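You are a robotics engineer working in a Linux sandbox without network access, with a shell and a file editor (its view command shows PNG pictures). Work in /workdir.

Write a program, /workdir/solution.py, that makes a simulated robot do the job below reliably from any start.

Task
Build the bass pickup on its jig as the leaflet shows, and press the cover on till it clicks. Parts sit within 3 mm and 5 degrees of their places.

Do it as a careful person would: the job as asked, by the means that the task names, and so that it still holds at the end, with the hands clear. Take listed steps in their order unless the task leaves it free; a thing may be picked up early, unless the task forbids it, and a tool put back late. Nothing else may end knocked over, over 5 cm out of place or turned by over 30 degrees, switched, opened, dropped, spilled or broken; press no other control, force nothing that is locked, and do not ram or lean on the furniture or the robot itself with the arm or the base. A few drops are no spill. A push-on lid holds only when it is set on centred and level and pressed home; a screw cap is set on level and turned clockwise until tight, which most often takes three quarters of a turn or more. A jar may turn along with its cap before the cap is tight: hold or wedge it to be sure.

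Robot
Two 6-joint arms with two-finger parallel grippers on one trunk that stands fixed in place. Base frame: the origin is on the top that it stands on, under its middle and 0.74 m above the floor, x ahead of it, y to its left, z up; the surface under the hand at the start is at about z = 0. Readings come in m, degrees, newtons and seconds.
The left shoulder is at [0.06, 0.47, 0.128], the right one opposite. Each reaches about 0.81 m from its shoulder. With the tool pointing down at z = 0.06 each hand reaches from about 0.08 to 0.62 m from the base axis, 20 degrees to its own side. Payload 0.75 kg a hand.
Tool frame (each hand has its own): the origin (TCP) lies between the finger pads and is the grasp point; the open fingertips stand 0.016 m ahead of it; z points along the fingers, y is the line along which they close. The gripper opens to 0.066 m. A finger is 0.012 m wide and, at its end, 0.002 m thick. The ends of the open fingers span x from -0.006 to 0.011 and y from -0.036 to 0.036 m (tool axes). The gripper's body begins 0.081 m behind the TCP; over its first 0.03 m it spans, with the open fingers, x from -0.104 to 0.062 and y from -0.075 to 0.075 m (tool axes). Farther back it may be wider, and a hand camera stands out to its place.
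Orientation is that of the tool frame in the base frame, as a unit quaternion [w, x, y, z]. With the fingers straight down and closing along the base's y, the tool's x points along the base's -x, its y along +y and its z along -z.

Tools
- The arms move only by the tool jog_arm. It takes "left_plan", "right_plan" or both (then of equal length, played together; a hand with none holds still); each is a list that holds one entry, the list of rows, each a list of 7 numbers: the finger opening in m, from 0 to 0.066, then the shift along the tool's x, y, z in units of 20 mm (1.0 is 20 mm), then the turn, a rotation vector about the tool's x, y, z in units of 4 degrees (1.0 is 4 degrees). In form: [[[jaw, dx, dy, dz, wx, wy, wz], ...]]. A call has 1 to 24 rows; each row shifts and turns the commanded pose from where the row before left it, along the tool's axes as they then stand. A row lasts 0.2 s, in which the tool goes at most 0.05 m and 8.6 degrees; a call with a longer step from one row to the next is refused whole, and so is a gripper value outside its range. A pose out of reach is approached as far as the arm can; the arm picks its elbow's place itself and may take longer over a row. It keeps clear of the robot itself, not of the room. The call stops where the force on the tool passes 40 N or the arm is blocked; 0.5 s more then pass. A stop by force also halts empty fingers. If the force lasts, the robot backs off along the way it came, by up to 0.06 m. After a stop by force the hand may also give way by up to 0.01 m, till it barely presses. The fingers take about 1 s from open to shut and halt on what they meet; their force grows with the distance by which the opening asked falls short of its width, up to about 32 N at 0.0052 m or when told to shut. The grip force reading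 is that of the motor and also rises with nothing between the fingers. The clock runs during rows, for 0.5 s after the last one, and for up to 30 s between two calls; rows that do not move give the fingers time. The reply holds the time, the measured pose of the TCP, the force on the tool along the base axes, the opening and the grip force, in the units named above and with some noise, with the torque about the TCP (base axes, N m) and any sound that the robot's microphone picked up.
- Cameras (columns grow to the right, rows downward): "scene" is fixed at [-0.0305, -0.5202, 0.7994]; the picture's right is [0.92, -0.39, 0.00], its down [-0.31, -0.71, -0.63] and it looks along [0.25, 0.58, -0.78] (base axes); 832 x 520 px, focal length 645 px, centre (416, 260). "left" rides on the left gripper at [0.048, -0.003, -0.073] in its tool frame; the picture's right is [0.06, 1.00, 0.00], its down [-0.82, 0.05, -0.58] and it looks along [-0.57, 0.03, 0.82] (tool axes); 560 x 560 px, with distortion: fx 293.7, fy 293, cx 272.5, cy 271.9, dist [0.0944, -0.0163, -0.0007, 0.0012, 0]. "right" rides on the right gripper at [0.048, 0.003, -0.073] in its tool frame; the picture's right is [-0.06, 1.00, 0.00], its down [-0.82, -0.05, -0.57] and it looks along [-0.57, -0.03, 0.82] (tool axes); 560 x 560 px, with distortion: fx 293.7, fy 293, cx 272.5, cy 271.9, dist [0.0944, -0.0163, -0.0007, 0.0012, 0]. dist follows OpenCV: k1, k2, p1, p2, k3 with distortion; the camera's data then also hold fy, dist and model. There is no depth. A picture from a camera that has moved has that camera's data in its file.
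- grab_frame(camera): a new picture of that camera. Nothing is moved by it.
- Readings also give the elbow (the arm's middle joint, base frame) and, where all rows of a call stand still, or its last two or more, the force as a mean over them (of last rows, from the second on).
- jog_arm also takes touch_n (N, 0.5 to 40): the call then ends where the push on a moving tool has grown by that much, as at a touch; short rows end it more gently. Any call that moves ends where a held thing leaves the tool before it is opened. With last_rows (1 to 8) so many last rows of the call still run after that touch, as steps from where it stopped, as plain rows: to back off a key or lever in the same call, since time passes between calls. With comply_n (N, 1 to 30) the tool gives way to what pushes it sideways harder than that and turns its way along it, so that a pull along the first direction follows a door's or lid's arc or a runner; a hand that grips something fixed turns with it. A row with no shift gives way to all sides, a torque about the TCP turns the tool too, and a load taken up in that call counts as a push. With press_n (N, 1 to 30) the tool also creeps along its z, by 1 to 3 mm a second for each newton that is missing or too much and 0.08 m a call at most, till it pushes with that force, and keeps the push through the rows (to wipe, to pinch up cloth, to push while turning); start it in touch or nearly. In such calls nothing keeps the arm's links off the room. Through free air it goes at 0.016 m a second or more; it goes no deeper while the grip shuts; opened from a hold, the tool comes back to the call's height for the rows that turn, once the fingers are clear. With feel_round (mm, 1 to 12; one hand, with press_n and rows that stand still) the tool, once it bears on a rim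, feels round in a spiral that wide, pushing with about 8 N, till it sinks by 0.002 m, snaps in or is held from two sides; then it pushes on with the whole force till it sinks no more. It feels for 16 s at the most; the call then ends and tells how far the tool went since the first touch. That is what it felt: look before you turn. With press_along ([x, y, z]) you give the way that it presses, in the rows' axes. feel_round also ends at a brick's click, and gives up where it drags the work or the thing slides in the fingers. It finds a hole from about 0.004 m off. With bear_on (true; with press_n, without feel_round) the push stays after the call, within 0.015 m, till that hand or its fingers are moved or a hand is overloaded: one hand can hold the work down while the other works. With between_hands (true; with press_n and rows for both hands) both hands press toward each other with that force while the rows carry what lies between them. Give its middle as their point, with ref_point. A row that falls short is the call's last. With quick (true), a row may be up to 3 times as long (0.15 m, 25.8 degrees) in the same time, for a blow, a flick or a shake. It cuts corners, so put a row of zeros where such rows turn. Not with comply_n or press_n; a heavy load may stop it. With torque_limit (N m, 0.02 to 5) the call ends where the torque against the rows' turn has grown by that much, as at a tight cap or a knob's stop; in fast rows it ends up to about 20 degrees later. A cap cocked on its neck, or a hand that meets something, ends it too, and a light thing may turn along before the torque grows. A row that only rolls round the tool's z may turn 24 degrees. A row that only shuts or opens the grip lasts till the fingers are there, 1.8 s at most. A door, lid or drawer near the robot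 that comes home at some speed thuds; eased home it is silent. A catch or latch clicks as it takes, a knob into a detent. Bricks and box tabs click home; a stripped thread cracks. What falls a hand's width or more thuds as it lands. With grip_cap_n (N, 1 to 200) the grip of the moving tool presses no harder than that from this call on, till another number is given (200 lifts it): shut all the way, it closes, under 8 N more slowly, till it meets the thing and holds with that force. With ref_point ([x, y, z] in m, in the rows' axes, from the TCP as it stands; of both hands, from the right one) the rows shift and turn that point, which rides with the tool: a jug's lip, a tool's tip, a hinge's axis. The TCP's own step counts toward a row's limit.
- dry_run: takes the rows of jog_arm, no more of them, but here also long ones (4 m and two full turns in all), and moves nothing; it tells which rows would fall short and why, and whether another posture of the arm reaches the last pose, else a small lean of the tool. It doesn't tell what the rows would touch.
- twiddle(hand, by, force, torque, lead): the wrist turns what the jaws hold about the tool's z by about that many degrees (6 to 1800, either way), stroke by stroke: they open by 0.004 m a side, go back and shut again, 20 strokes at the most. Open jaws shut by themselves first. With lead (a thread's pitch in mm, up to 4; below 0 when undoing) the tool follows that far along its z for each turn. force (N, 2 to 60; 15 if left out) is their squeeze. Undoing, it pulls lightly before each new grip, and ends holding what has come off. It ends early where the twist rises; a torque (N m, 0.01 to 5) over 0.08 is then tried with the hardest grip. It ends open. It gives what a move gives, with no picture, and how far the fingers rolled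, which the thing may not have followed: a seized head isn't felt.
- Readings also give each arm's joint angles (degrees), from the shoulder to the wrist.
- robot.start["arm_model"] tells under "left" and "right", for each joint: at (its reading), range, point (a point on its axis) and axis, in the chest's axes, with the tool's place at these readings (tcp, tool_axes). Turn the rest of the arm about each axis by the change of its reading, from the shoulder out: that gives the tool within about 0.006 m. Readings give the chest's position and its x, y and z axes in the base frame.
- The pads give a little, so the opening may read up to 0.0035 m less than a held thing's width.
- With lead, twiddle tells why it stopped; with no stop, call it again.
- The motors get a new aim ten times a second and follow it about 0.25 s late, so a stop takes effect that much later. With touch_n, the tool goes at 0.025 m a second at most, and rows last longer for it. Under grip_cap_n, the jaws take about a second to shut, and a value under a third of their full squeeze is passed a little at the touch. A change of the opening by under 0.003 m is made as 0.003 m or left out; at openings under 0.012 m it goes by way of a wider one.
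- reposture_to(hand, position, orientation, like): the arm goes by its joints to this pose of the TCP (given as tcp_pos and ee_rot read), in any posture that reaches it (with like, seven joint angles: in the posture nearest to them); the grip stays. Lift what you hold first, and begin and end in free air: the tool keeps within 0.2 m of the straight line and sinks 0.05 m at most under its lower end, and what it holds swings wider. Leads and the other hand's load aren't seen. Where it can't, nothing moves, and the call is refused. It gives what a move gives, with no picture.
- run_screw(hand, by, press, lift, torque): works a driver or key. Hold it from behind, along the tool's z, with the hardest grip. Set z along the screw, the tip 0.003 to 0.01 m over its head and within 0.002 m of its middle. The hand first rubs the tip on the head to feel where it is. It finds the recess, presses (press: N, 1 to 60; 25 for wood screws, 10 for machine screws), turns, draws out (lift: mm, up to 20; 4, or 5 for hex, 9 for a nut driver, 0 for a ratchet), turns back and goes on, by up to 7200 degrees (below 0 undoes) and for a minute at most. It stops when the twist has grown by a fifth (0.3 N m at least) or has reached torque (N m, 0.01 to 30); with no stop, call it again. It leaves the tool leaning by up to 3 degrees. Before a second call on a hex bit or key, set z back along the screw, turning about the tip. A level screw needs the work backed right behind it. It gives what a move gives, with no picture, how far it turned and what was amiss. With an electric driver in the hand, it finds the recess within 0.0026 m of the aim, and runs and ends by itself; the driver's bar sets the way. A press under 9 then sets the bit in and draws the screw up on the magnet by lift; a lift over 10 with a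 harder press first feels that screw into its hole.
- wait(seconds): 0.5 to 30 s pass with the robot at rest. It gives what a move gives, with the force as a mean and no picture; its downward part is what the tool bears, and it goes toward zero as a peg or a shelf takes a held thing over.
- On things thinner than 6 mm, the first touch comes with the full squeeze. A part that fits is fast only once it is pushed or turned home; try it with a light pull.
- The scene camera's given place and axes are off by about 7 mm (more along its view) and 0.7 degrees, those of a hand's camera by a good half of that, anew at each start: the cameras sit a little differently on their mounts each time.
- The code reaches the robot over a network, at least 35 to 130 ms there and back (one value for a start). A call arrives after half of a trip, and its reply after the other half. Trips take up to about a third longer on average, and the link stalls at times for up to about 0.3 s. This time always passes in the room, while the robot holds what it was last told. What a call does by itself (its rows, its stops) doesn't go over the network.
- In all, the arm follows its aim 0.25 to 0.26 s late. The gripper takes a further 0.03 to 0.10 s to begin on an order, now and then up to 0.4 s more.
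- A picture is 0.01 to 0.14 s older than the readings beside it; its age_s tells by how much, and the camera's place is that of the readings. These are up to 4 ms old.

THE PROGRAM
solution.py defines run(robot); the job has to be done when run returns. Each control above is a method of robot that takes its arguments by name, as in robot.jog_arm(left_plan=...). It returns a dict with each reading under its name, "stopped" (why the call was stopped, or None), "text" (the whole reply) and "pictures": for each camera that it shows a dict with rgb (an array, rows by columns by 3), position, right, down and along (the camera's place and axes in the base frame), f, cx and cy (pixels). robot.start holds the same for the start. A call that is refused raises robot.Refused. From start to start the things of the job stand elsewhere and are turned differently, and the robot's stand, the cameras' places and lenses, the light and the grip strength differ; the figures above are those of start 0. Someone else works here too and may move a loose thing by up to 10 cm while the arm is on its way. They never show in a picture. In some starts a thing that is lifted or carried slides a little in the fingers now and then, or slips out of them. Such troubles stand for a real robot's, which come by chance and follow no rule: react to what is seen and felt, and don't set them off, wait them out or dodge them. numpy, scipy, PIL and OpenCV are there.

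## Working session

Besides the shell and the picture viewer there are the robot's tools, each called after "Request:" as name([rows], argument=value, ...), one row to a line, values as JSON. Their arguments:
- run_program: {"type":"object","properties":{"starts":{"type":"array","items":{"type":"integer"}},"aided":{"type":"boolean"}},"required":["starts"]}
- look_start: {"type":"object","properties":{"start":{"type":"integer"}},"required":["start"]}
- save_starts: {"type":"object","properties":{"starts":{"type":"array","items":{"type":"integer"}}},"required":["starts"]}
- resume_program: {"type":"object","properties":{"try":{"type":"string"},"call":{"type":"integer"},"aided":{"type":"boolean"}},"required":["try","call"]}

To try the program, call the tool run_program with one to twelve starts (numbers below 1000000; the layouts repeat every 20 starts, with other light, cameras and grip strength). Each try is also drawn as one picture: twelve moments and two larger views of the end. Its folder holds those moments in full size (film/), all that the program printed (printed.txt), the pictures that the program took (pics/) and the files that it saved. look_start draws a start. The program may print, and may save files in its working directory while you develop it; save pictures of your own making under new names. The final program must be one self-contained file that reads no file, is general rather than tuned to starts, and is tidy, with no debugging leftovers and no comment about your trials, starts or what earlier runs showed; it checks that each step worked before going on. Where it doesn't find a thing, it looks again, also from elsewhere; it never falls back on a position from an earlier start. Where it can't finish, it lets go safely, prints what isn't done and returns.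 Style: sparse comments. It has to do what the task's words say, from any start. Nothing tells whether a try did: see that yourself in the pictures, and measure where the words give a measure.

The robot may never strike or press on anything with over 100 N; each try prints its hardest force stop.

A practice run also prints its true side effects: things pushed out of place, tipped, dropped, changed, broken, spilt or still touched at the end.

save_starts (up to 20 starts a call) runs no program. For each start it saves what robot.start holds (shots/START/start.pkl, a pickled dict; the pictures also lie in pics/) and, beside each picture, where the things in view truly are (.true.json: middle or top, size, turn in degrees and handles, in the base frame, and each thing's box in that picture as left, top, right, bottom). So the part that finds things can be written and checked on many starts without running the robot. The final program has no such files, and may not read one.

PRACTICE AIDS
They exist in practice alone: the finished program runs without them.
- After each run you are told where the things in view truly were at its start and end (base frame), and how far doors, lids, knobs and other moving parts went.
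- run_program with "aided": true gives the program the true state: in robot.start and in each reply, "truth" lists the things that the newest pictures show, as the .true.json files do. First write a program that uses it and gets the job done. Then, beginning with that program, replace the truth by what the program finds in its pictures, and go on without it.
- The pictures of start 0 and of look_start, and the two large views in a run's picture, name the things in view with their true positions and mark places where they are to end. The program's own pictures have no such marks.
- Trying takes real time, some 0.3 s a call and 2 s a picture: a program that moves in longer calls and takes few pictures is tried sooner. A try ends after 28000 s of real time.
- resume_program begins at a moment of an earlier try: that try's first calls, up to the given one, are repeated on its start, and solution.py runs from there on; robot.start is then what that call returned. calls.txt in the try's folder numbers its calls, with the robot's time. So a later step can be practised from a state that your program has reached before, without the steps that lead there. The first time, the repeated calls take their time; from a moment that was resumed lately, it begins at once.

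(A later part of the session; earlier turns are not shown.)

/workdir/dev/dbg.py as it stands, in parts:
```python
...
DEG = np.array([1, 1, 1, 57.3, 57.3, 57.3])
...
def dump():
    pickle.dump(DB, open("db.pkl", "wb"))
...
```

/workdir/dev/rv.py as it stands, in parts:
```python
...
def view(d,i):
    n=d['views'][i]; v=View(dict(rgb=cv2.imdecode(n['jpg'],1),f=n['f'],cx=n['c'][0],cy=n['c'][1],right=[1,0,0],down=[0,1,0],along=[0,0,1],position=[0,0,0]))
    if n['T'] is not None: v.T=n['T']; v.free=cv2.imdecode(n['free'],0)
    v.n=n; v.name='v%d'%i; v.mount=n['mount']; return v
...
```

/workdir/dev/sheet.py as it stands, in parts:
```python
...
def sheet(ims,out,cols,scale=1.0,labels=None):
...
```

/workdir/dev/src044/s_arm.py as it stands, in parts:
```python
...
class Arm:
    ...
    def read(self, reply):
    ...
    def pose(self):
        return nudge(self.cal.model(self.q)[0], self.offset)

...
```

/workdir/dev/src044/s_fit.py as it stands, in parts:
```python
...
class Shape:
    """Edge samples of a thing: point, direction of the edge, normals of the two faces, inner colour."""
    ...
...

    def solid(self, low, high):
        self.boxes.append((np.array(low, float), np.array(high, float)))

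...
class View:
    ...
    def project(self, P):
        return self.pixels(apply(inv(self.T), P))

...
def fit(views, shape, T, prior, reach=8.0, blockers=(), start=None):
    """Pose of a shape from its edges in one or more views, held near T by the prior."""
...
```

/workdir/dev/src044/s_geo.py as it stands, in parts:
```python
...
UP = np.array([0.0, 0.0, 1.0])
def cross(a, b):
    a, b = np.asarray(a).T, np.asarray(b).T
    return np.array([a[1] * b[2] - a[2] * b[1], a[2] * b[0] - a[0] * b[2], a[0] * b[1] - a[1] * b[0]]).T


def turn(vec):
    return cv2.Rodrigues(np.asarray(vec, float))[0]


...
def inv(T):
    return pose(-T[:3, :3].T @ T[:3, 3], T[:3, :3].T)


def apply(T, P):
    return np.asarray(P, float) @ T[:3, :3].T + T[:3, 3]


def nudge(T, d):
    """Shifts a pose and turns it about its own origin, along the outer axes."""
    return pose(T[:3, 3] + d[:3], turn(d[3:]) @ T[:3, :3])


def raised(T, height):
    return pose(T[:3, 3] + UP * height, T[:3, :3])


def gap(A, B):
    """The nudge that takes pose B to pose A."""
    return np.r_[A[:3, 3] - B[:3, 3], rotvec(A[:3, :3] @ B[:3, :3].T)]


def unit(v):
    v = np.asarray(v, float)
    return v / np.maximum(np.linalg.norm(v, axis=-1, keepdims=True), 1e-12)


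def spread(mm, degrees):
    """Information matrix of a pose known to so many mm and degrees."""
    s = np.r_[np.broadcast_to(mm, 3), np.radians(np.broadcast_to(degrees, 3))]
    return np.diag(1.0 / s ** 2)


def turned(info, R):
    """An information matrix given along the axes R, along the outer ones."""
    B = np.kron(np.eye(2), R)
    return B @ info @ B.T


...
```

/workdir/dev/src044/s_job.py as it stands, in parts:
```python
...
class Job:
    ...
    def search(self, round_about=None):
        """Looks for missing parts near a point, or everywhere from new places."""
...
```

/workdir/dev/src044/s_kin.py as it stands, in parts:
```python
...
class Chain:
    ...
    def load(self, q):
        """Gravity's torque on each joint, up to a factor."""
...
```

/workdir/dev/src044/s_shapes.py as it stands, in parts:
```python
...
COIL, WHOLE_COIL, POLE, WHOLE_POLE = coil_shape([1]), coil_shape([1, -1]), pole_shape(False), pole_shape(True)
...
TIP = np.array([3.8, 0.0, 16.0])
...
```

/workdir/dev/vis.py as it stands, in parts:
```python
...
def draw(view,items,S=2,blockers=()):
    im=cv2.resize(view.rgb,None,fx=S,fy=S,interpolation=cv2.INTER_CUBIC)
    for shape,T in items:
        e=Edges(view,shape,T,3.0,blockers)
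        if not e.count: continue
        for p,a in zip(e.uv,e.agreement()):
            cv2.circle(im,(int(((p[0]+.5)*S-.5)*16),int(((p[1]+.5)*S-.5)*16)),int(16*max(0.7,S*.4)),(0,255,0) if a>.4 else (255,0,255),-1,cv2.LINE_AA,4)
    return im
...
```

View /workdir/dev/a.png

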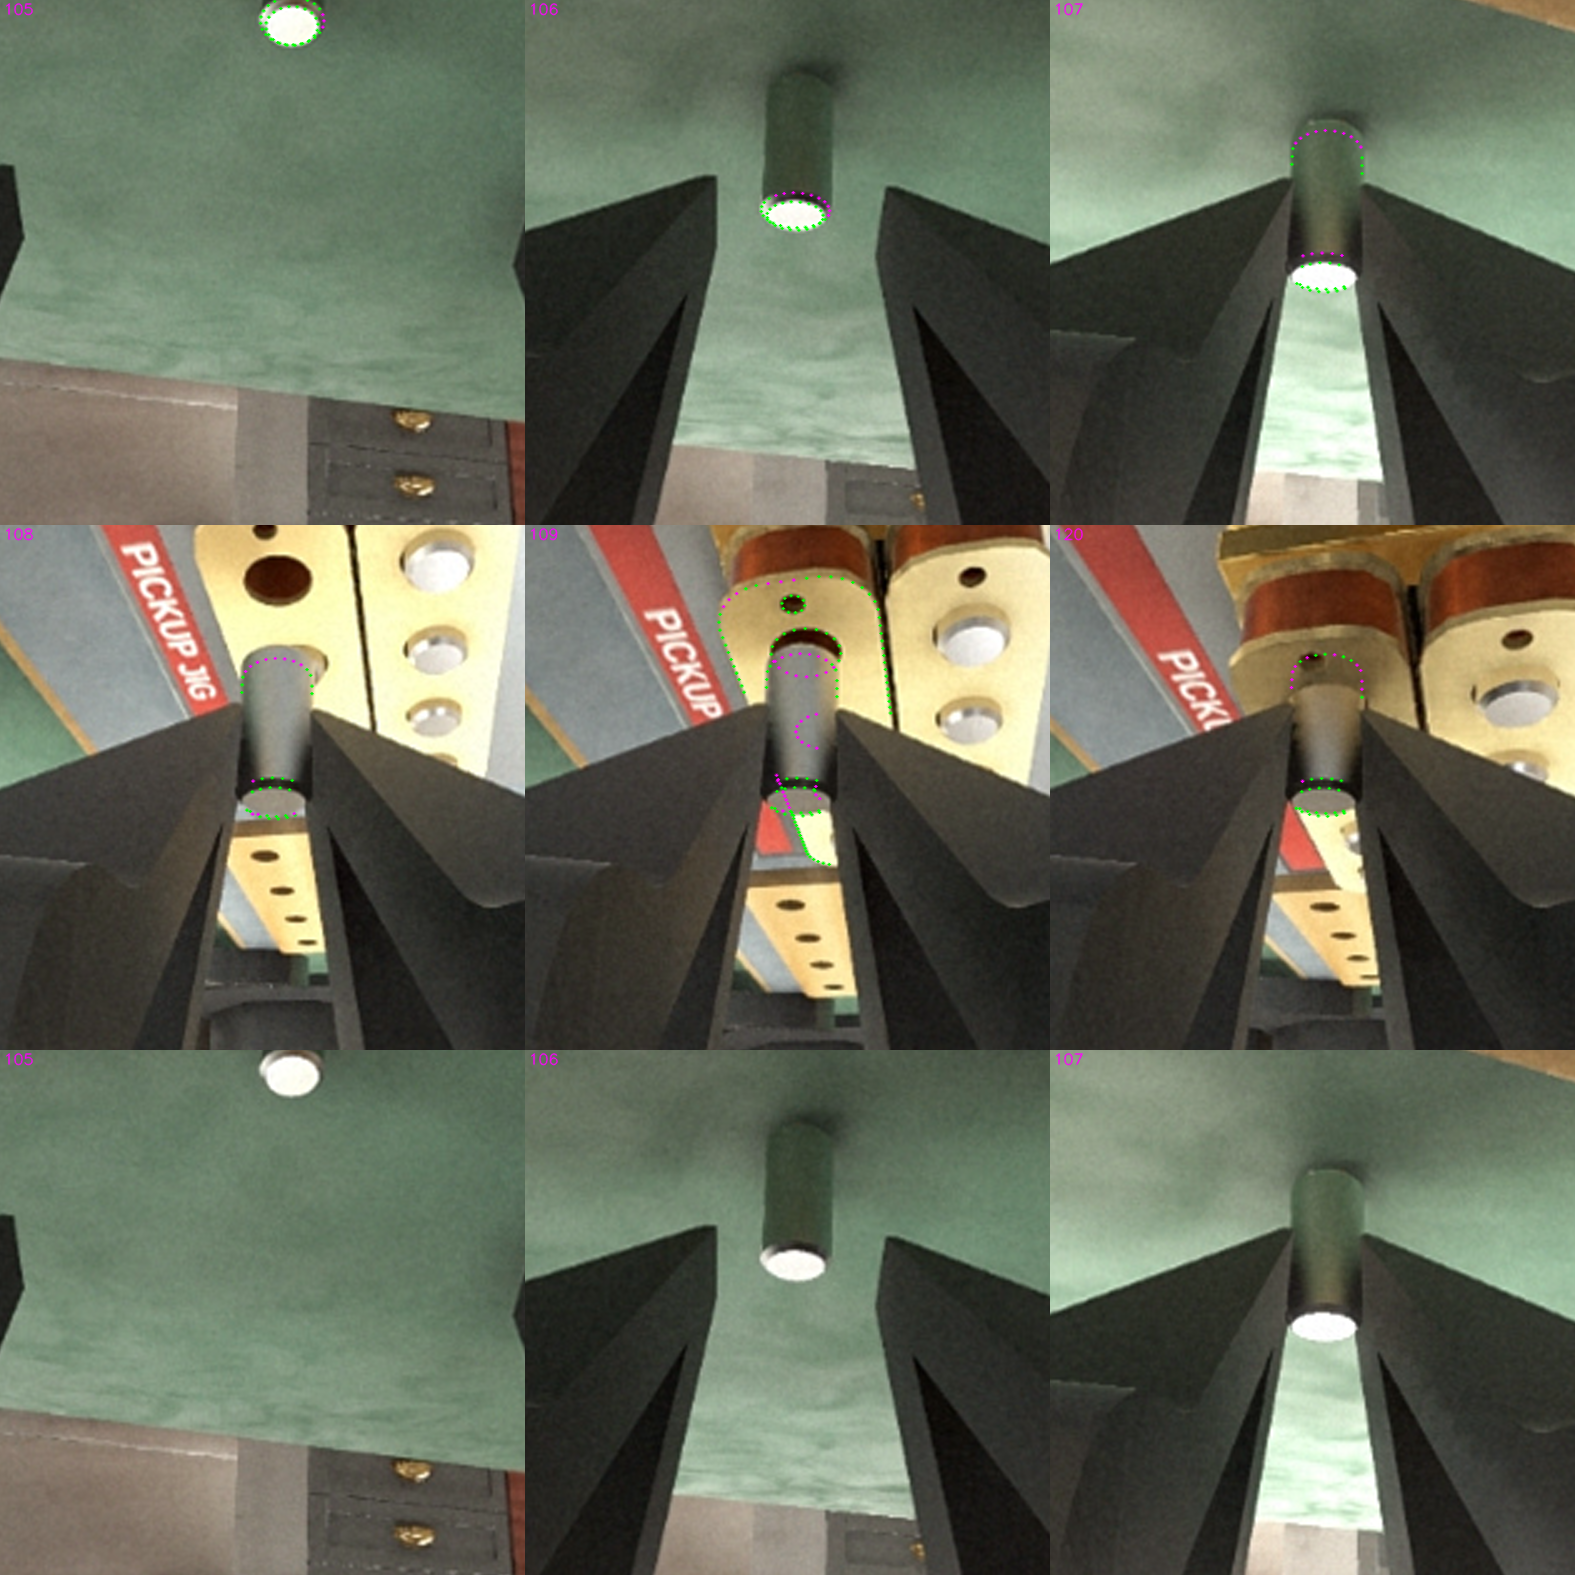

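```bash
cd /workdir/dev; cat > t41.py <<'E'
"""dataset of pole insertions"""
from rv import *
from s_job import *
import re
def nums(s): return np.array([float(x) for x in re.findall(r'-?\d+\.?\d*(?:e-?\d+)?',s)])
out=[]
for r in sorted(glob.glob('/workdir/runs/03[069]_start*')+glob.glob('/workdir/runs/044_start*')):
    L=open(r+'/dbg.txt').read().split('\n'); d=pickle.load(open(r+'/db.pkl','rb')); cur=None
    for l in L:
        m=re.search(r'look \w+ v(\d+)',l)
        if m: last=int(m.group(1))
        if 'PLAN' in l:
            cur=None
            if ' pole ' in l:
                a=re.findall(r'\[(.*?)\]',l); to=nums(a[1]); fr=nums(a[0])
                if abs(to[2]-32.9)<.05 and abs(abs(to[0])-11.53)<.1: cur=dict(run=r[-12:],seat=to,fr=fr,held=[],tries=0,lowers=0)
        if cur is None: continue
        if 'TROUBLE' in l: cur=None; continue
        if ' grip ' in l: cur['held']=[]
        if 'held pole' in l:
            n=d['views'][last]; cur['held'].append(dict(n=n,i=last,g=nums(l.split('[')[1]),s=nums(l.split('held pole')[1].split('[')[0])))
        if 'bearer' in l: cur['shift']=nums(l.split('[')[1])
        if ' lower ' in l: cur['lowers']+=1
        if 'before release' in l:
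            cur['tries']+=1
            if 'True' in l: cur['d']=nums(l.split('[')[1]); out.append(cur); cur=None
pickle.dump(out,open('poles.pkl','wb'))
rows=[]
for c in out:
    n=c['held'][-1]['n']; tool=n['T']@inv(n['mount']); h=unit(tool[:3,0]*[1,1,0]); pitch=np.degrees(np.arcsin(tool[2,0]))
    rows.append((round(pitch/9)*9,c['d'][:2]@h[:2],c['d'][:2]@tool[:2,1],c['held'][0]['g'][4],c['held'][0]['g'][0],c['lowers'],c['tries']))
rows=np.array(rows)
for p in sorted(set(rows[:,0])):
    R=rows[rows[:,0]==p]; print(p,len(R),'along %.2f+-%.2f'%(R[:,1].mean(),R[:,1].std()),'across %.2f+-%.2f'%(R[:,2].mean(),R[:,2].std()),'swing %.2f+-%.2f'%(R[:,3].mean(),R[:,3].std()),'corr %.2f'%np.corrcoef(R[:,1],R[:,3])[0,1],'lowers %.1f max %d'%(R[:,5].mean(),R[:,5].max()))
E
python t41.py 2>/dev/null; sed -n 1,125p s_fit.py
```

```text
-36.0 4 along -1.76+-0.66 across 0.23+-0.44 swing -2.27+-1.09 corr 0.10 lowers 17.8 max 38
-27.0 16 along -0.82+-0.59 across -0.22+-0.45 swing 0.13+-0.41 corr -0.26 lowers 3.5 max 5
-18.0 31 along -0.59+-0.71 across -0.11+-0.41 swing 0.22+-0.99 corr 0.46 lowers 3.2 max 5
-9.0 67 along -0.28+-0.66 across -0.16+-0.45 swing 0.49+-1.44 corr 0.41 lowers 4.0 max 18
0.0 217 along 0.17+-1.00 across -0.04+-0.38 swing 0.81+-1.70 corr 0.25 lowers 3.9 max 8
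9.0 13 along 0.28+-0.59 across 0.21+-0.49 swing 1.24+-1.54 corr 0.80 lowers 3.6 max 5
27.0 1 along -0.35+-0.00 across -0.17+-0.00 swing -0.07+-0.00 corr nan lowers 4.0 max 4
36.0 3 along -0.61+-0.71 across -0.36+-0.20 swing -0.10+-0.42 corr 0.76 lowers 3.7 max 5
from s_geo import *
# ---- shapes

ANY, LIGHT, DARK = (0, 0, 0), (0.58, 0.58, 0.58), (-0.58, -0.58, -0.58)
RED, WARM, COOL = (0.6, -0.9, -0.5), (1.0, 0.0, -1.0), (-1.0, 0.0, 1.0)


class Shape:
    """Edge samples of a thing: point, direction of the edge, normals of the two faces, inner colour."""

    def __init__(self, step=2.0, convex=False):
        self.step, self.convex, self.rows, self.boxes, self.rods = step, convex, [], [], []

    def add(self, P, T, A, B, tint):
        self.rows.append(np.hstack([np.broadcast_to(np.asarray(v, float), (len(P), 3)) for v in (P, T, A, B, tint)]))
        self.data = np.vstack(self.rows)

    def line(self, a, b, A, B, tint=ANY, count=None):
        a, b = np.array(a, float), np.array(b, float)
        n = count or max(1, round(np.linalg.norm(b - a) / self.step))
        self.add(a + np.outer((np.arange(n) + 0.5) / n, b - a), unit(b - a), A, B, tint)

    def arc(self, c, r, start, sweep, cap, side, tint, count=None):
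        n = count or max(2, round(r * np.radians(abs(sweep)) / self.step))
        a = np.radians(start + sweep * (np.arange(n) + 0.5) / n)
        out = np.c_[np.cos(a), np.sin(a), 0 * a]
        self.add(np.array(c) + r * out, cross(UP, out), cap * UP, side * out, tint)

    def rect(self, c, hx, hy, r=0.0, cap=1, side=1, tint=ANY):
        c = np.array(c, float)
        for k in range(4):
            R = rot("z", 90 * k)
            u, v = (hx, hy) if k % 2 == 0 else (hy, hx)
            self.line(c + R @ [u, r - v, 0], c + R @ [u, v - r, 0], cap * UP, side * R[:, 0], tint)
            if r:
                self.arc(c + R @ [u - r, v - r, 0], r, 90 * k, 90, cap, side, tint)

    def ring(self, c, r, count, cap=1, side=0, tint=ANY):
        self.arc(c, r, 0, 360, cap, side, tint, count)

    def solid(self, low, high):
        self.boxes.append((np.array(low, float), np.array(high, float)))

    def seen_from(self, eye):
        """Samples that face the eye, given in the thing's own frame."""
        rows = [self.data]
        for c, r, height, count in self.rods:
            flat = (eye - c) * [1, 1, 0]
            far = np.linalg.norm(flat)
            if far > 1.5 * r:
                for sign in (-1, 1):
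                    n = turn(UP * sign * np.arccos(r / far)) @ unit(flat)
                    P = c + r * n + np.outer((np.arange(count) + 0.5) / count, UP * height)
                    rows.append(np.c_[P, np.tile(np.r_[UP, unit(flat), unit(flat), ANY], (count, 1))])
        D = np.vstack(rows)
        ray = unit(eye - D[:, :3])
        facing = np.maximum((ray * D[:, 6:9]).sum(1), (ray * D[:, 9:12]).sum(1)) > 0.08
        return D[facing if self.convex else facing & ~self.hides(D[:, :3], eye)]

    def hides(self, P, eye, margin=-0.3):
        hidden = np.zeros(len(P), bool)
        d = eye - P
        d = np.where(np.abs(d) < 1e-9, 1e-9, d)
        for low, high in self.boxes:
            a, b = (low - margin - P) / d, (high + margin - P) / d
            hidden |= np.maximum(np.minimum(a, b).max(1), 0) < np.minimum(np.maximum(a, b).min(1), 1)
        return hidden


# ---- pictures

class View:
    """A picture with its distortion taken out. T is the camera's pose in the board frame."""

    def __init__(self, pic):
        rgb = np.asarray(pic["rgb"], np.uint8)
        self.f, self.c = float(pic["f"]), np.array([pic["cx"], pic["cy"]], float)
        self.free = np.full(rgb.shape[:2], 255, np.uint8)
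        if pic.get("dist") is not None:
            K = np.array([[self.f, 0, self.c[0]], [0, pic.get("fy", self.f), self.c[1]], [0, 0, 1]])
            flat = np.array([[self.f, 0, self.c[0]], [0, self.f, self.c[1]], [0, 0, 1]])
            maps = cv2.initUndistortRectifyMap(K, np.array(pic["dist"], float), None, flat, rgb.shape[1::-1], cv2.CV_32FC1)
            rgb = cv2.remap(rgb, *maps, cv2.INTER_CUBIC, borderMode=cv2.BORDER_REPLICATE)
            self.free = cv2.remap(self.free, *maps, cv2.INTER_NEAREST)
        self.free = cv2.erode(self.free, np.ones((5, 5), np.uint8), borderValue=0)
        self.rgb = rgb  #DBG
        self.img = cv2.GaussianBlur(rgb.astype(np.float32), (0, 0), 0.6)
        u, _, v = np.linalg.svd(np.array([pic["right"], pic["down"], pic["along"]], float).T)
        self.read = pose(np.array(pic["position"]) * 1000.0, u @ v)
        self.T = self.read.copy()

    def pixels(self, C):
        return C[..., :2] / np.maximum(C[..., 2:], 1e-3) * self.f + self.c

    def project(self, P):
        return self.pixels(apply(inv(self.T), P))

    def rays(self, uv):
        uv = np.asarray(uv, float)
        return np.concatenate([(uv - self.c) / self.f, np.ones(uv.shape[:-1] + (1,))], -1) @ self.T[:3, :3].T

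    def on_plane(self, uv, z):
        d = self.rays(uv)
        return self.T[:3, 3] + d * ((z - self.T[2, 3]) / np.minimum(d[..., 2:], -1e-3))

    def sample(self, image, uv):
        uv = np.asarray(uv, np.float32)
        return cv2.remap(image, uv[..., 0], uv[..., 1], cv2.INTER_LINEAR)

    def clear(self, uv):
        u, v = np.moveaxis(np.clip(np.nan_to_num(uv) + 0.5, 0, np.array(self.free.shape[::-1]) - 1).astype(int), -1, 0)
        return self.free[v, u] > 0


class Edges:
    """The picture's edges found across the outline of a shape at pose T."""

    def __init__(self, view, shape, T, reach, blockers=()):
        eye = view.T[:3, 3]
        D = shape.seen_from(apply(inv(T), eye))
        P = apply(T, D[:, :3])
        keep = apply(inv(view.T), P)[:, 2] > 15
        for other, at in blockers:
            keep &= ~other.hides(apply(inv(at), P), apply(inv(at), eye), 0.7)
        uv = view.project(P)
```

```bash
cd /workdir/dev; sed -n 125,172p s_fit.py; cat > t42.py <<'E'
from rv import *
from s_job import *
C=pickle.load(open('poles.pkl','rb'))
def mk(h):
    v=view({'views':{0:h['n']}},0); v.whole=cv2.erode(np.full_like(v.free,255),np.ones((5,5),np.uint8),borderValue=0); v.free=v.whole; v.tool=v.T@inv(v.mount); return v
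def prep(c):
    hs=c['held']; V=[mk(h) for h in hs[:3]]; h0=hs[0]; hold1=inv(V[0].tool)@h0['n']['items'][0][1]
    prior=nudge(hold1,-h0['g']/DEG)
    n=hs[-1]['n']; tool=n['T']@inv(n['mount']); true=n['items'][0][1][:3,3]-np.r_[c['d'][:2],0]
    return V,prior,tool,true,inv(V[2].tool)@hs[2]['n']['items'][0][1]
def err(hold,tool,true):
    e=(tool@hold)[:3,3]-true; h=unit(tool[:3,0]*[1,1,0]); return e@h
def step(v,hold,fresh,shape=WHOLE_POLE,sw=0.5,lo=0.04,sx=None,reach=6,starts=((0,0),),sz=None):
    tool=v.tool; pads=apply(tool,TIP-3*UP); T=tool@hold
    loose=np.array([np.r_[UP*(sz or (0.2 if fresh else 2)),0,0,0],np.r_[cross(tool[:3,1],T[:3,3]-pads),tool[:3,1]]*lo])
    cov=np.linalg.inv(turned(spread([sx or (1 if fresh else .2),.4,.2],[1.5,sw,1]),tool[:3,:3]))
    fs=[fit(v,shape,T,np.linalg.inv(cov+loose.T@loose),reach,(),raised(pose(pads)@pose(R=turn(tool[:3,1]*np.radians(s)))@pose(-pads)@T,-z)) for z,s in starts]
    f=max(fs,key=lambda f:f.score)
    return (inv(tool)@f.T if f.score>.45 else hold),f.score
if __name__=='__main__':
  rows=[]
  for c in C:
    if len(c['held'])<4 or any(abs(h['s'][0]-h['s'][1])>.001 for h in c['held']): continue
    V,prior,tool,true,logged=prep(c); pitch=round(np.degrees(np.arcsin(tool[2,0]))/9)*9
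    R={'logged':logged,'prior':prior}
    a,_=step(V[0],prior,True); R['fresh']=a; R['cur']=step(V[2],a,False)[0]
    a,_=step(V[0],prior,True,lo=0.005); R['freshT']=a; R['T+cur']=step(V[2],a,False)[0]; R['T+T']=step(V[2],a,False,lo=.005)[0]; R['T+.02']=step(V[2],a,False,lo=.02)[0]
    R['T+multi']=step(V[2],a,False,starts=((0,0),(0,3),(0,-3)))[0]
    rows.append([pitch]+[err(h,tool,true) for h in R.values()])
  rows=np.array(rows); print('      ',' '.join('%-11s'%k for k in R))
  for p in sorted(set(rows[:,0])):
    X=rows[rows[:,0]==p,1:]; print('%3d %3d'%(p,len(X)),' '.join('%5.2f+-%.2f'%(m,s) for m,s in zip(X.mean(0),X.std(0))))
E
python t42.py
```

```text
        uv = view.project(P)
        keep &= view.clear(uv)
        D, P, uv = D[keep], P[keep], uv[keep]
        self.count = len(D)
        self.local, self.uv = D[:, :3], uv  #DBG
        if not self.count:
            return
        along = unit(view.project(P + 0.1 * D[:, 3:6] @ T[:3, :3].T) - uv)
        n = np.c_[along[:, 1], -along[:, 0]]
        C = apply(inv(view.T), P)
        g = view.f / C[:, 2:] * np.c_[n, -(n * C[:, :2]).sum(1) / C[:, 2]] @ view.T[:3, :3].T
        self.J = np.c_[g, cross(P - T[:3, 3], g)]
        stride = max(1.0, reach / 16)
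        s = np.arange(-np.ceil(reach / stride) - 2, np.ceil(reach / stride) + 2.1) * stride
        grid = uv[:, None] + s[None, :, None] * n[:, None]
        img = view.img if stride < 1.5 else cv2.GaussianBlur(view.img, (0, 0), stride / 2)
        colour = sum(view.sample(img, grid + k * along[:, None]) for k in (-1.5, 0, 1.5)) / 3
        step = (colour[:, 2:] - colour[:, :-2]) / 2
        tint = D[:, 12:15]
        power = np.where(tint.any(1)[:, None], (step * tint[:, None]).sum(2), np.linalg.norm(step, axis=2))
        a, b, c = power[:, :-2], power[:, 1:-1], power[:, 2:]
        peak = (b > a) & (b >= c) & view.clear(grid[:, 2:-2])
        level = 2.0 + 0.02 * colour[:, 2:-2].mean(2)
        strength = np.where(peak, np.maximum(b, 0) ** 2 / (b ** 2 + level ** 2), 0)
        strength *= np.clip(b / np.maximum(power.max(1, keepdims=True), 1e-3) * 2.0, 0.3, 1)
        where = s[2:-2] + stride * 0.5 * (a - c) / np.minimum(a - 2 * b + c, -1e-6)
        best = np.argsort(-strength, 1)[:, :4]
        self.strength = np.take_along_axis(strength, best, 1)
        self.offset = np.clip(np.take_along_axis(where, best, 1), -99, 99)

    def match(self, d, sigma):
        """Weight and mean offset of the edges that agree with the nudge d."""
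        r = self.offset - (self.J @ d)[:, None]
        w = self.strength * np.exp(-0.5 * (r / sigma) ** 2)
        total = w.sum(1)
        return total / (total + 0.15), (w * self.offset).sum(1) / (total + 1e-12)

    def agreement(self):
        return (self.strength * np.exp(-0.5 * self.offset ** 2)).max(1)


class Fit:
    def __init__(self, T, info, score, count):
        self.T, self.info, self.score, self.count = T, info, score, count


def fit(views, shape, T, prior, reach=8.0, blockers=(), start=None):
    """Pose of a shape from its edges in one or more views, held near T by the prior."""
       logged      prior       fresh       cur         freshT      T+cur       T+T         T+.02       T+multi    
-36   4 -1.52+-0.39 -0.83+-0.70 -1.72+-0.70 -1.51+-0.41 -1.17+-0.64 -1.27+-0.35 -1.14+-0.57 -1.23+-0.43 -1.27+-0.35
-27  16 -0.28+-0.54 -0.46+-0.59 -0.48+-0.59 -0.29+-0.54 -0.50+-0.61 -0.29+-0.54 -0.41+-0.59 -0.32+-0.56 -0.29+-0.54
-18  31 -0.27+-0.54 -0.27+-0.58 -0.39+-0.71 -0.27+-0.55 -0.50+-0.56 -0.30+-0.53 -0.42+-0.54 -0.33+-0.53 -0.30+-0.53
 -9  65 -0.12+-0.63 -0.27+-0.71 -0.18+-0.76 -0.12+-0.64 -0.37+-0.62 -0.24+-0.64 -0.32+-0.64 -0.26+-0.64 -0.24+-0.64
  0 215 -0.20+-0.51 -0.25+-0.64 -0.07+-0.69 -0.20+-0.52 -0.33+-0.55 -0.28+-0.53 -0.33+-0.54 -0.30+-0.53 -0.28+-0.54
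  9  13 -0.26+-0.46 -0.46+-0.79 -0.07+-0.64 -0.27+-0.43 -0.49+-0.35 -0.41+-0.37 -0.49+-0.36 -0.43+-0.37 -0.42+-0.37
 27   1 -0.43+-0.00 -0.60+-0.00 -0.36+-0.00 -0.43+-0.00 -0.35+-0.00 -0.41+-0.00 -0.34+-0.00 -0.36+-0.00 -0.40+-0.00
 36   3 -0.37+-0.53 -0.60+-0.65 -0.53+-0.66 -0.38+-0.53 -0.51+-0.60 -0.38+-0.52 -0.44+-0.57 -0.39+-0.53 -0.38+-0.53
```

```bash
cd /workdir/dev; cat > t43.py <<'E'
from t42 import *
from vis import draw
ims=[]
for c in C:
    V,prior,tool,true,logged=prep(c); pitch=round(np.degrees(np.arcsin(tool[2,0]))/9)*9
    if pitch!=-36: continue
    v=V[1]; T=v.tool@logged; res=[]
    for dx,dz,sw in itertools.product((0,1,2,3,-1),(0,-1.5,1.5),(0,5)):
        S=nudge(T,np.r_[unit(v.tool[:3,0]*[1,1,0])*dx+UP*dz,v.tool[:3,1]*np.radians(sw)])
        f=fit(v,WHOLE_POLE,S,turned(spread([3,.5,3],[1.5,5,1]),v.tool[:3,:3]),3)
        g=gap(f.T,v.tool@prior)
        res.append((round(f.score,2),round(err(inv(v.tool)@f.T,tool,true),2),np.round([g[:3]@unit(v.tool[:3,0]*[1,1,0]),g[2],np.degrees(g[3:]@v.tool[:3,1])],1),f.T))
    res.sort(key=lambda r:-r[0]); print(c['run'],[r[:3] for r in res[:4]])
    for TT in (None,v.tool@prior,T,res[0][3]):
        im=draw(v,[(WHOLE_POLE,TT)] if TT is not None else [],4); u=v.project(apply(T,UP*10)).astype(int); ims.append(im[(u[1]-50)*4:(u[1]+50)*4,(u[0]-30)*4:(u[0]+30)*4])
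sheet(ims,'a.png',8)
E
python t43.py
```

```text
036_start153 [(np.float64(0.76), np.float64(2.18), array([ 2.6,  1.6, -0.5])), (np.float64(0.76), np.float64(2.26), array([ 2.6,  1.6, -0.3])), (np.float64(0.76), np.float64(2.24), array([ 2.6,  1.6, -0.5])), (np.float64(0.76), np.float64(2.12), array([ 2.5,  1.5, -0.1]))]
039_start169 [(np.float64(0.72), np.float64(0.03), array([2. , 1.2, 0.3])), (np.float64(0.72), np.float64(0.02), array([2. , 1.1, 0.9])), (np.float64(0.72), np.float64(0.13), array([2.1, 1.2, 0.5])), (np.float64(0.72), np.float64(0.06), array([2.1, 1.1, 0.6]))]
039_start173 [(np.float64(0.71), np.float64(1.14), array([ 1.6,  1.5, -0.2])), (np.float64(0.71), np.float64(1.22), array([ 1.7,  1.6, -0.4])), (np.float64(0.71), np.float64(1.15), array([ 1.6,  1.5, -0.3])), (np.float64(0.71), np.float64(1.22), array([ 1.7,  1.6, -0.4]))]
044_start173 [(np.float64(0.68), np.float64(1.65), array([2. , 1.4, 0.7])), (np.float64(0.68), np.float64(1.77), array([2.2, 1.5, 0.4])), (np.float64(0.68), np.float64(1.69), array([2.1, 1.4, 0.9])), (np.float64(0.68), np.float64(1.64), array([2. , 1.4, 0.8]))]
```

View /workdir/dev/a.png

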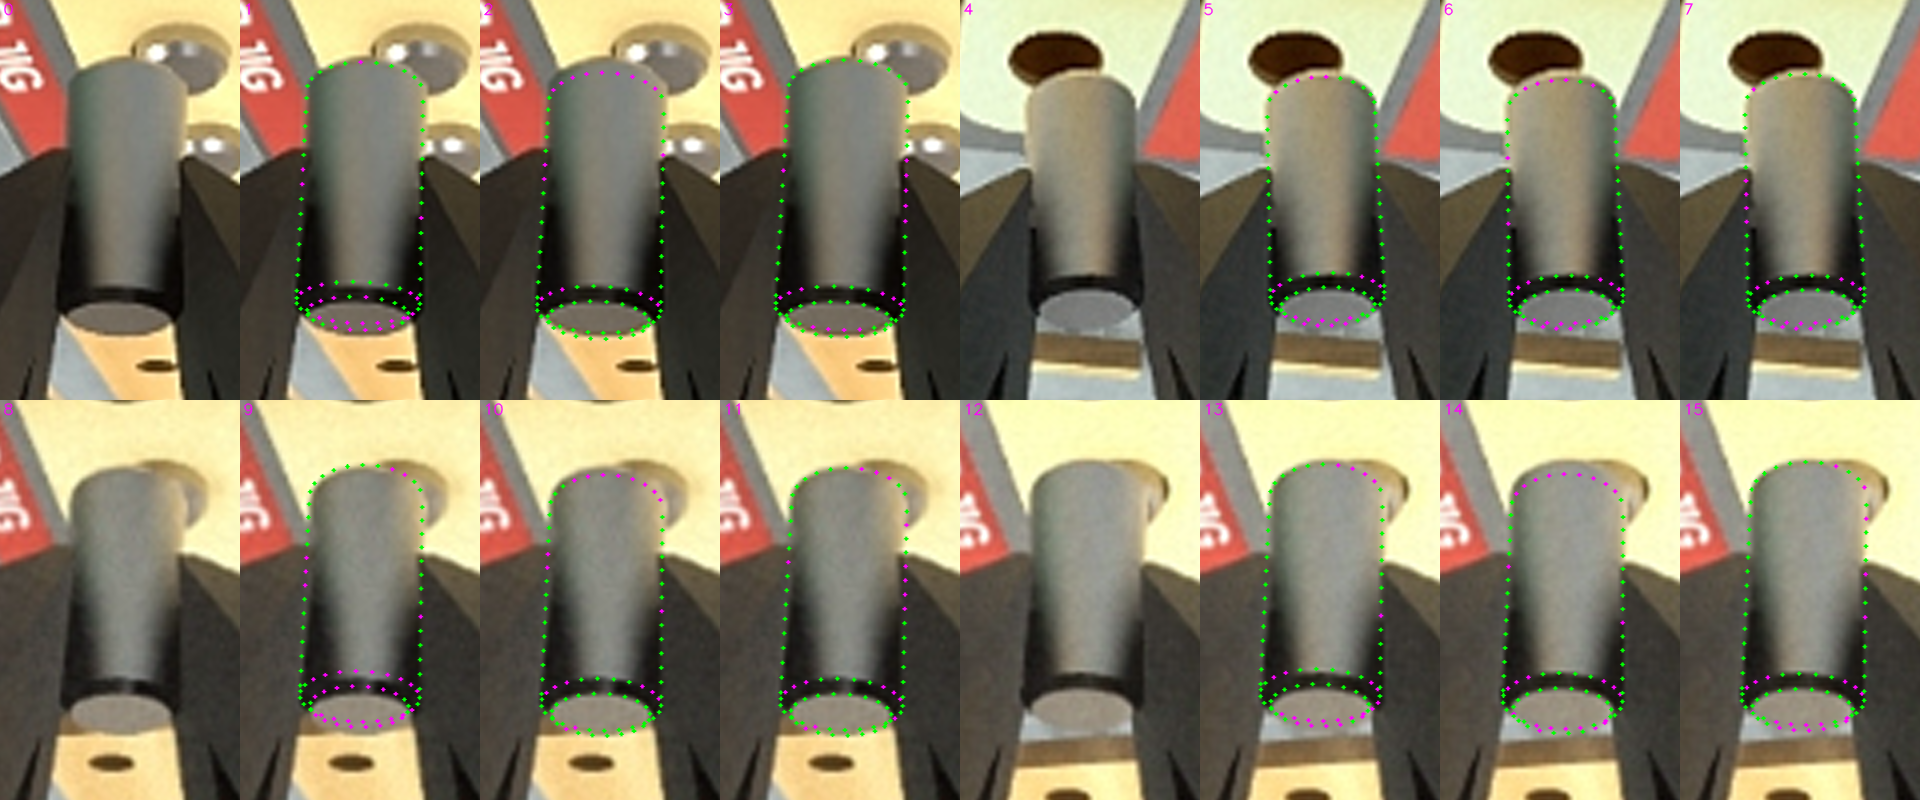

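```bash
cd /workdir/dev; cat > t44.py <<'E'
from t42 import *
def shp(lo,hi,ch=0.85,r=4.75,rt=3.9,inner=True):
    s=Shape(convex=True); s.solid((-4.2,-4.2,0),(4.2,4.2,20))
    for cap,z in ((-1,lo),(1,hi)):
        s.ring((0,0,z),rt,20,cap); s.ring((0,0,z-cap*ch),r,24,cap,1 if inner or cap<0 else 0)
    s.rods.append((np.array([0,0,1.0]),r,18.0,14)); return s
S={'20':shp(0,20),'20.3':shp(0,20.3),'20.6':shp(0,20.6),'ch1':shp(0,20.3,1.0,rt=3.75),'ch.7':shp(0,20.3,.7,rt=4.05),'noinner':shp(0,20.3,inner=False)}
rows=[];sc=[]
for c in C:
    if len(c['held'])<4 or any(abs(h['s'][0]-h['s'][1])>.001 for h in c['held']): continue
    V,prior,tool,true,logged=prep(c); pitch=round(np.degrees(np.arcsin(tool[2,0]))/9)*9; R={}; q=[]
    if pitch==0 and len(rows)%3: rows.append([99]+[0]*2*len(S)); sc.append([0]*2*len(S)); continue
    for k,s in S.items():
        a,_=step(V[0],prior,True,s,lo=0.005); R[k],x=step(V[2],a,False,s); q.append(x)
        a,_=step(V[1],a,False,s,sx=1.0,lo=.02); R[k+'L'],x=step(V[2],a,False,s); q.append(x)
    rows.append([pitch]+[err(h,tool,true) for h in R.values()]); sc.append(q)
rows=np.array(rows); sc=np.array(sc); print('      ',' '.join('%-11s'%k for k in R))
for p in sorted(set(rows[:,0])-{99}):
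    X=rows[rows[:,0]==p,1:]; print('%3d %3d'%(p,len(X)),' '.join('%5.2f+-%.2f'%(m,s) for m,s in zip(X.mean(0),X.std(0))))
for p in (-36,-27,-18,0): print('%3d sc '%p,' '.join('%11.3f'%m for m in sc[rows[:,0]==p].mean(0)))
E
python t44.py; cat > t45.py <<'E'
import glob,re,collections
H=collections.defaultdict(collections.Counter)
for r in sorted(glob.glob('/workdir/runs/03[069]_start*')+glob.glob('/workdir/runs/02[89]_start*')+glob.glob('/workdir/runs/04[4-9]_start*')+glob.glob('/workdir/runs/0[5-9]?_start*')):
    try: L=open(r+'/dbg.txt').read().split('\n')
    except: continue
    k=None;n=0
    for l in L+['PLAN 0 x']:
        if 'PLAN' in l or 'TROUBLE' in l:
            if k and n: H[k][n if 'PLAN' in l or 'go in' not in l else 'fail']+=1
            k=l.split('PLAN')[1].split()[1] if 'PLAN' in l else None; n=0
        n+='before release' in l
for k,v in H.items(): print(k,dict(v))
E
python t45.py
```

```text
       20          20L         20.3        20.3L       20.6        20.6L       ch1         ch1L        ch.7        ch.7L       noinner     noinnerL   
-36   4 -1.27+-0.35  0.39+-0.85 -0.47+-0.70  0.21+-0.83 -0.57+-0.81 -0.28+-0.79 -0.61+-0.58  0.61+-0.88 -0.62+-0.78 -0.23+-0.84 -0.47+-0.70  0.21+-0.83
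-27  16 -0.29+-0.54 -0.00+-0.54 -0.49+-0.54 -0.46+-0.54 -0.70+-0.54 -0.95+-0.53 -0.27+-0.54  0.01+-0.51 -0.73+-0.54 -1.01+-0.55 -0.49+-0.54 -0.46+-0.54
-18  31 -0.30+-0.53 -0.29+-0.55 -0.41+-0.53 -0.63+-0.56 -0.49+-0.55 -0.96+-0.57 -0.24+-0.53 -0.13+-0.55 -0.59+-0.55 -1.15+-0.57 -0.41+-0.53 -0.63+-0.56
 -9  65 -0.24+-0.64 -0.25+-0.66 -0.29+-0.59 -0.47+-0.62 -0.32+-0.59 -0.69+-0.61 -0.15+-0.64 -0.05+-0.66 -0.43+-0.58 -0.90+-0.60 -0.29+-0.59 -0.47+-0.62
  0  69 -0.24+-0.53 -0.28+-0.52 -0.27+-0.53 -0.41+-0.51 -0.24+-0.61 -0.54+-0.50 -0.15+-0.53 -0.07+-0.50 -0.32+-0.61 -0.74+-0.52 -0.27+-0.53 -0.41+-0.51
  9  13 -0.41+-0.37 -0.48+-0.35 -0.44+-0.37 -0.58+-0.35 -0.45+-0.37 -0.65+-0.34 -0.37+-0.38 -0.41+-0.35 -0.47+-0.40 -0.72+-0.37 -0.44+-0.37 -0.58+-0.35
 27   1 -0.41+-0.00 -0.40+-0.00 -0.42+-0.00 -0.34+-0.00 -0.42+-0.00 -0.33+-0.00 -0.33+-0.00 -0.10+-0.00 -0.47+-0.00 -0.62+-0.00 -0.42+-0.00 -0.34+-0.00
 36   3 -0.38+-0.52 -0.36+-0.51 -0.37+-0.51 -0.33+-0.52 -0.34+-0.52 -0.31+-0.51 -0.39+-0.49 -0.40+-0.46 -0.37+-0.51 -0.33+-0.52 -0.37+-0.51 -0.33+-0.52
-36 sc        0.716       0.728       0.745       0.762       0.774       0.779       0.706       0.739       0.751       0.759       0.745       0.762
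-27 sc        0.723       0.726       0.735       0.736       0.741       0.744       0.710       0.711       0.723       0.729       0.735       0.736
-18 sc        0.698       0.699       0.703       0.704       0.699       0.709       0.683       0.686       0.683       0.697       0.703       0.704
  0 sc        0.664       0.666       0.662       0.666       0.656       0.666       0.657       0.659       0.634       0.650       0.662       0.666
baseplate {1: 56}
magnet {1: 55, 2: 1}
coil {1: 118, 2: 1}
pole {1: 493, 3: 3, 4: 2, 2: 2, 'fail': 3, 6: 1}
cover {1: 54, 2: 3, 4: 1, 'fail': 1}
```

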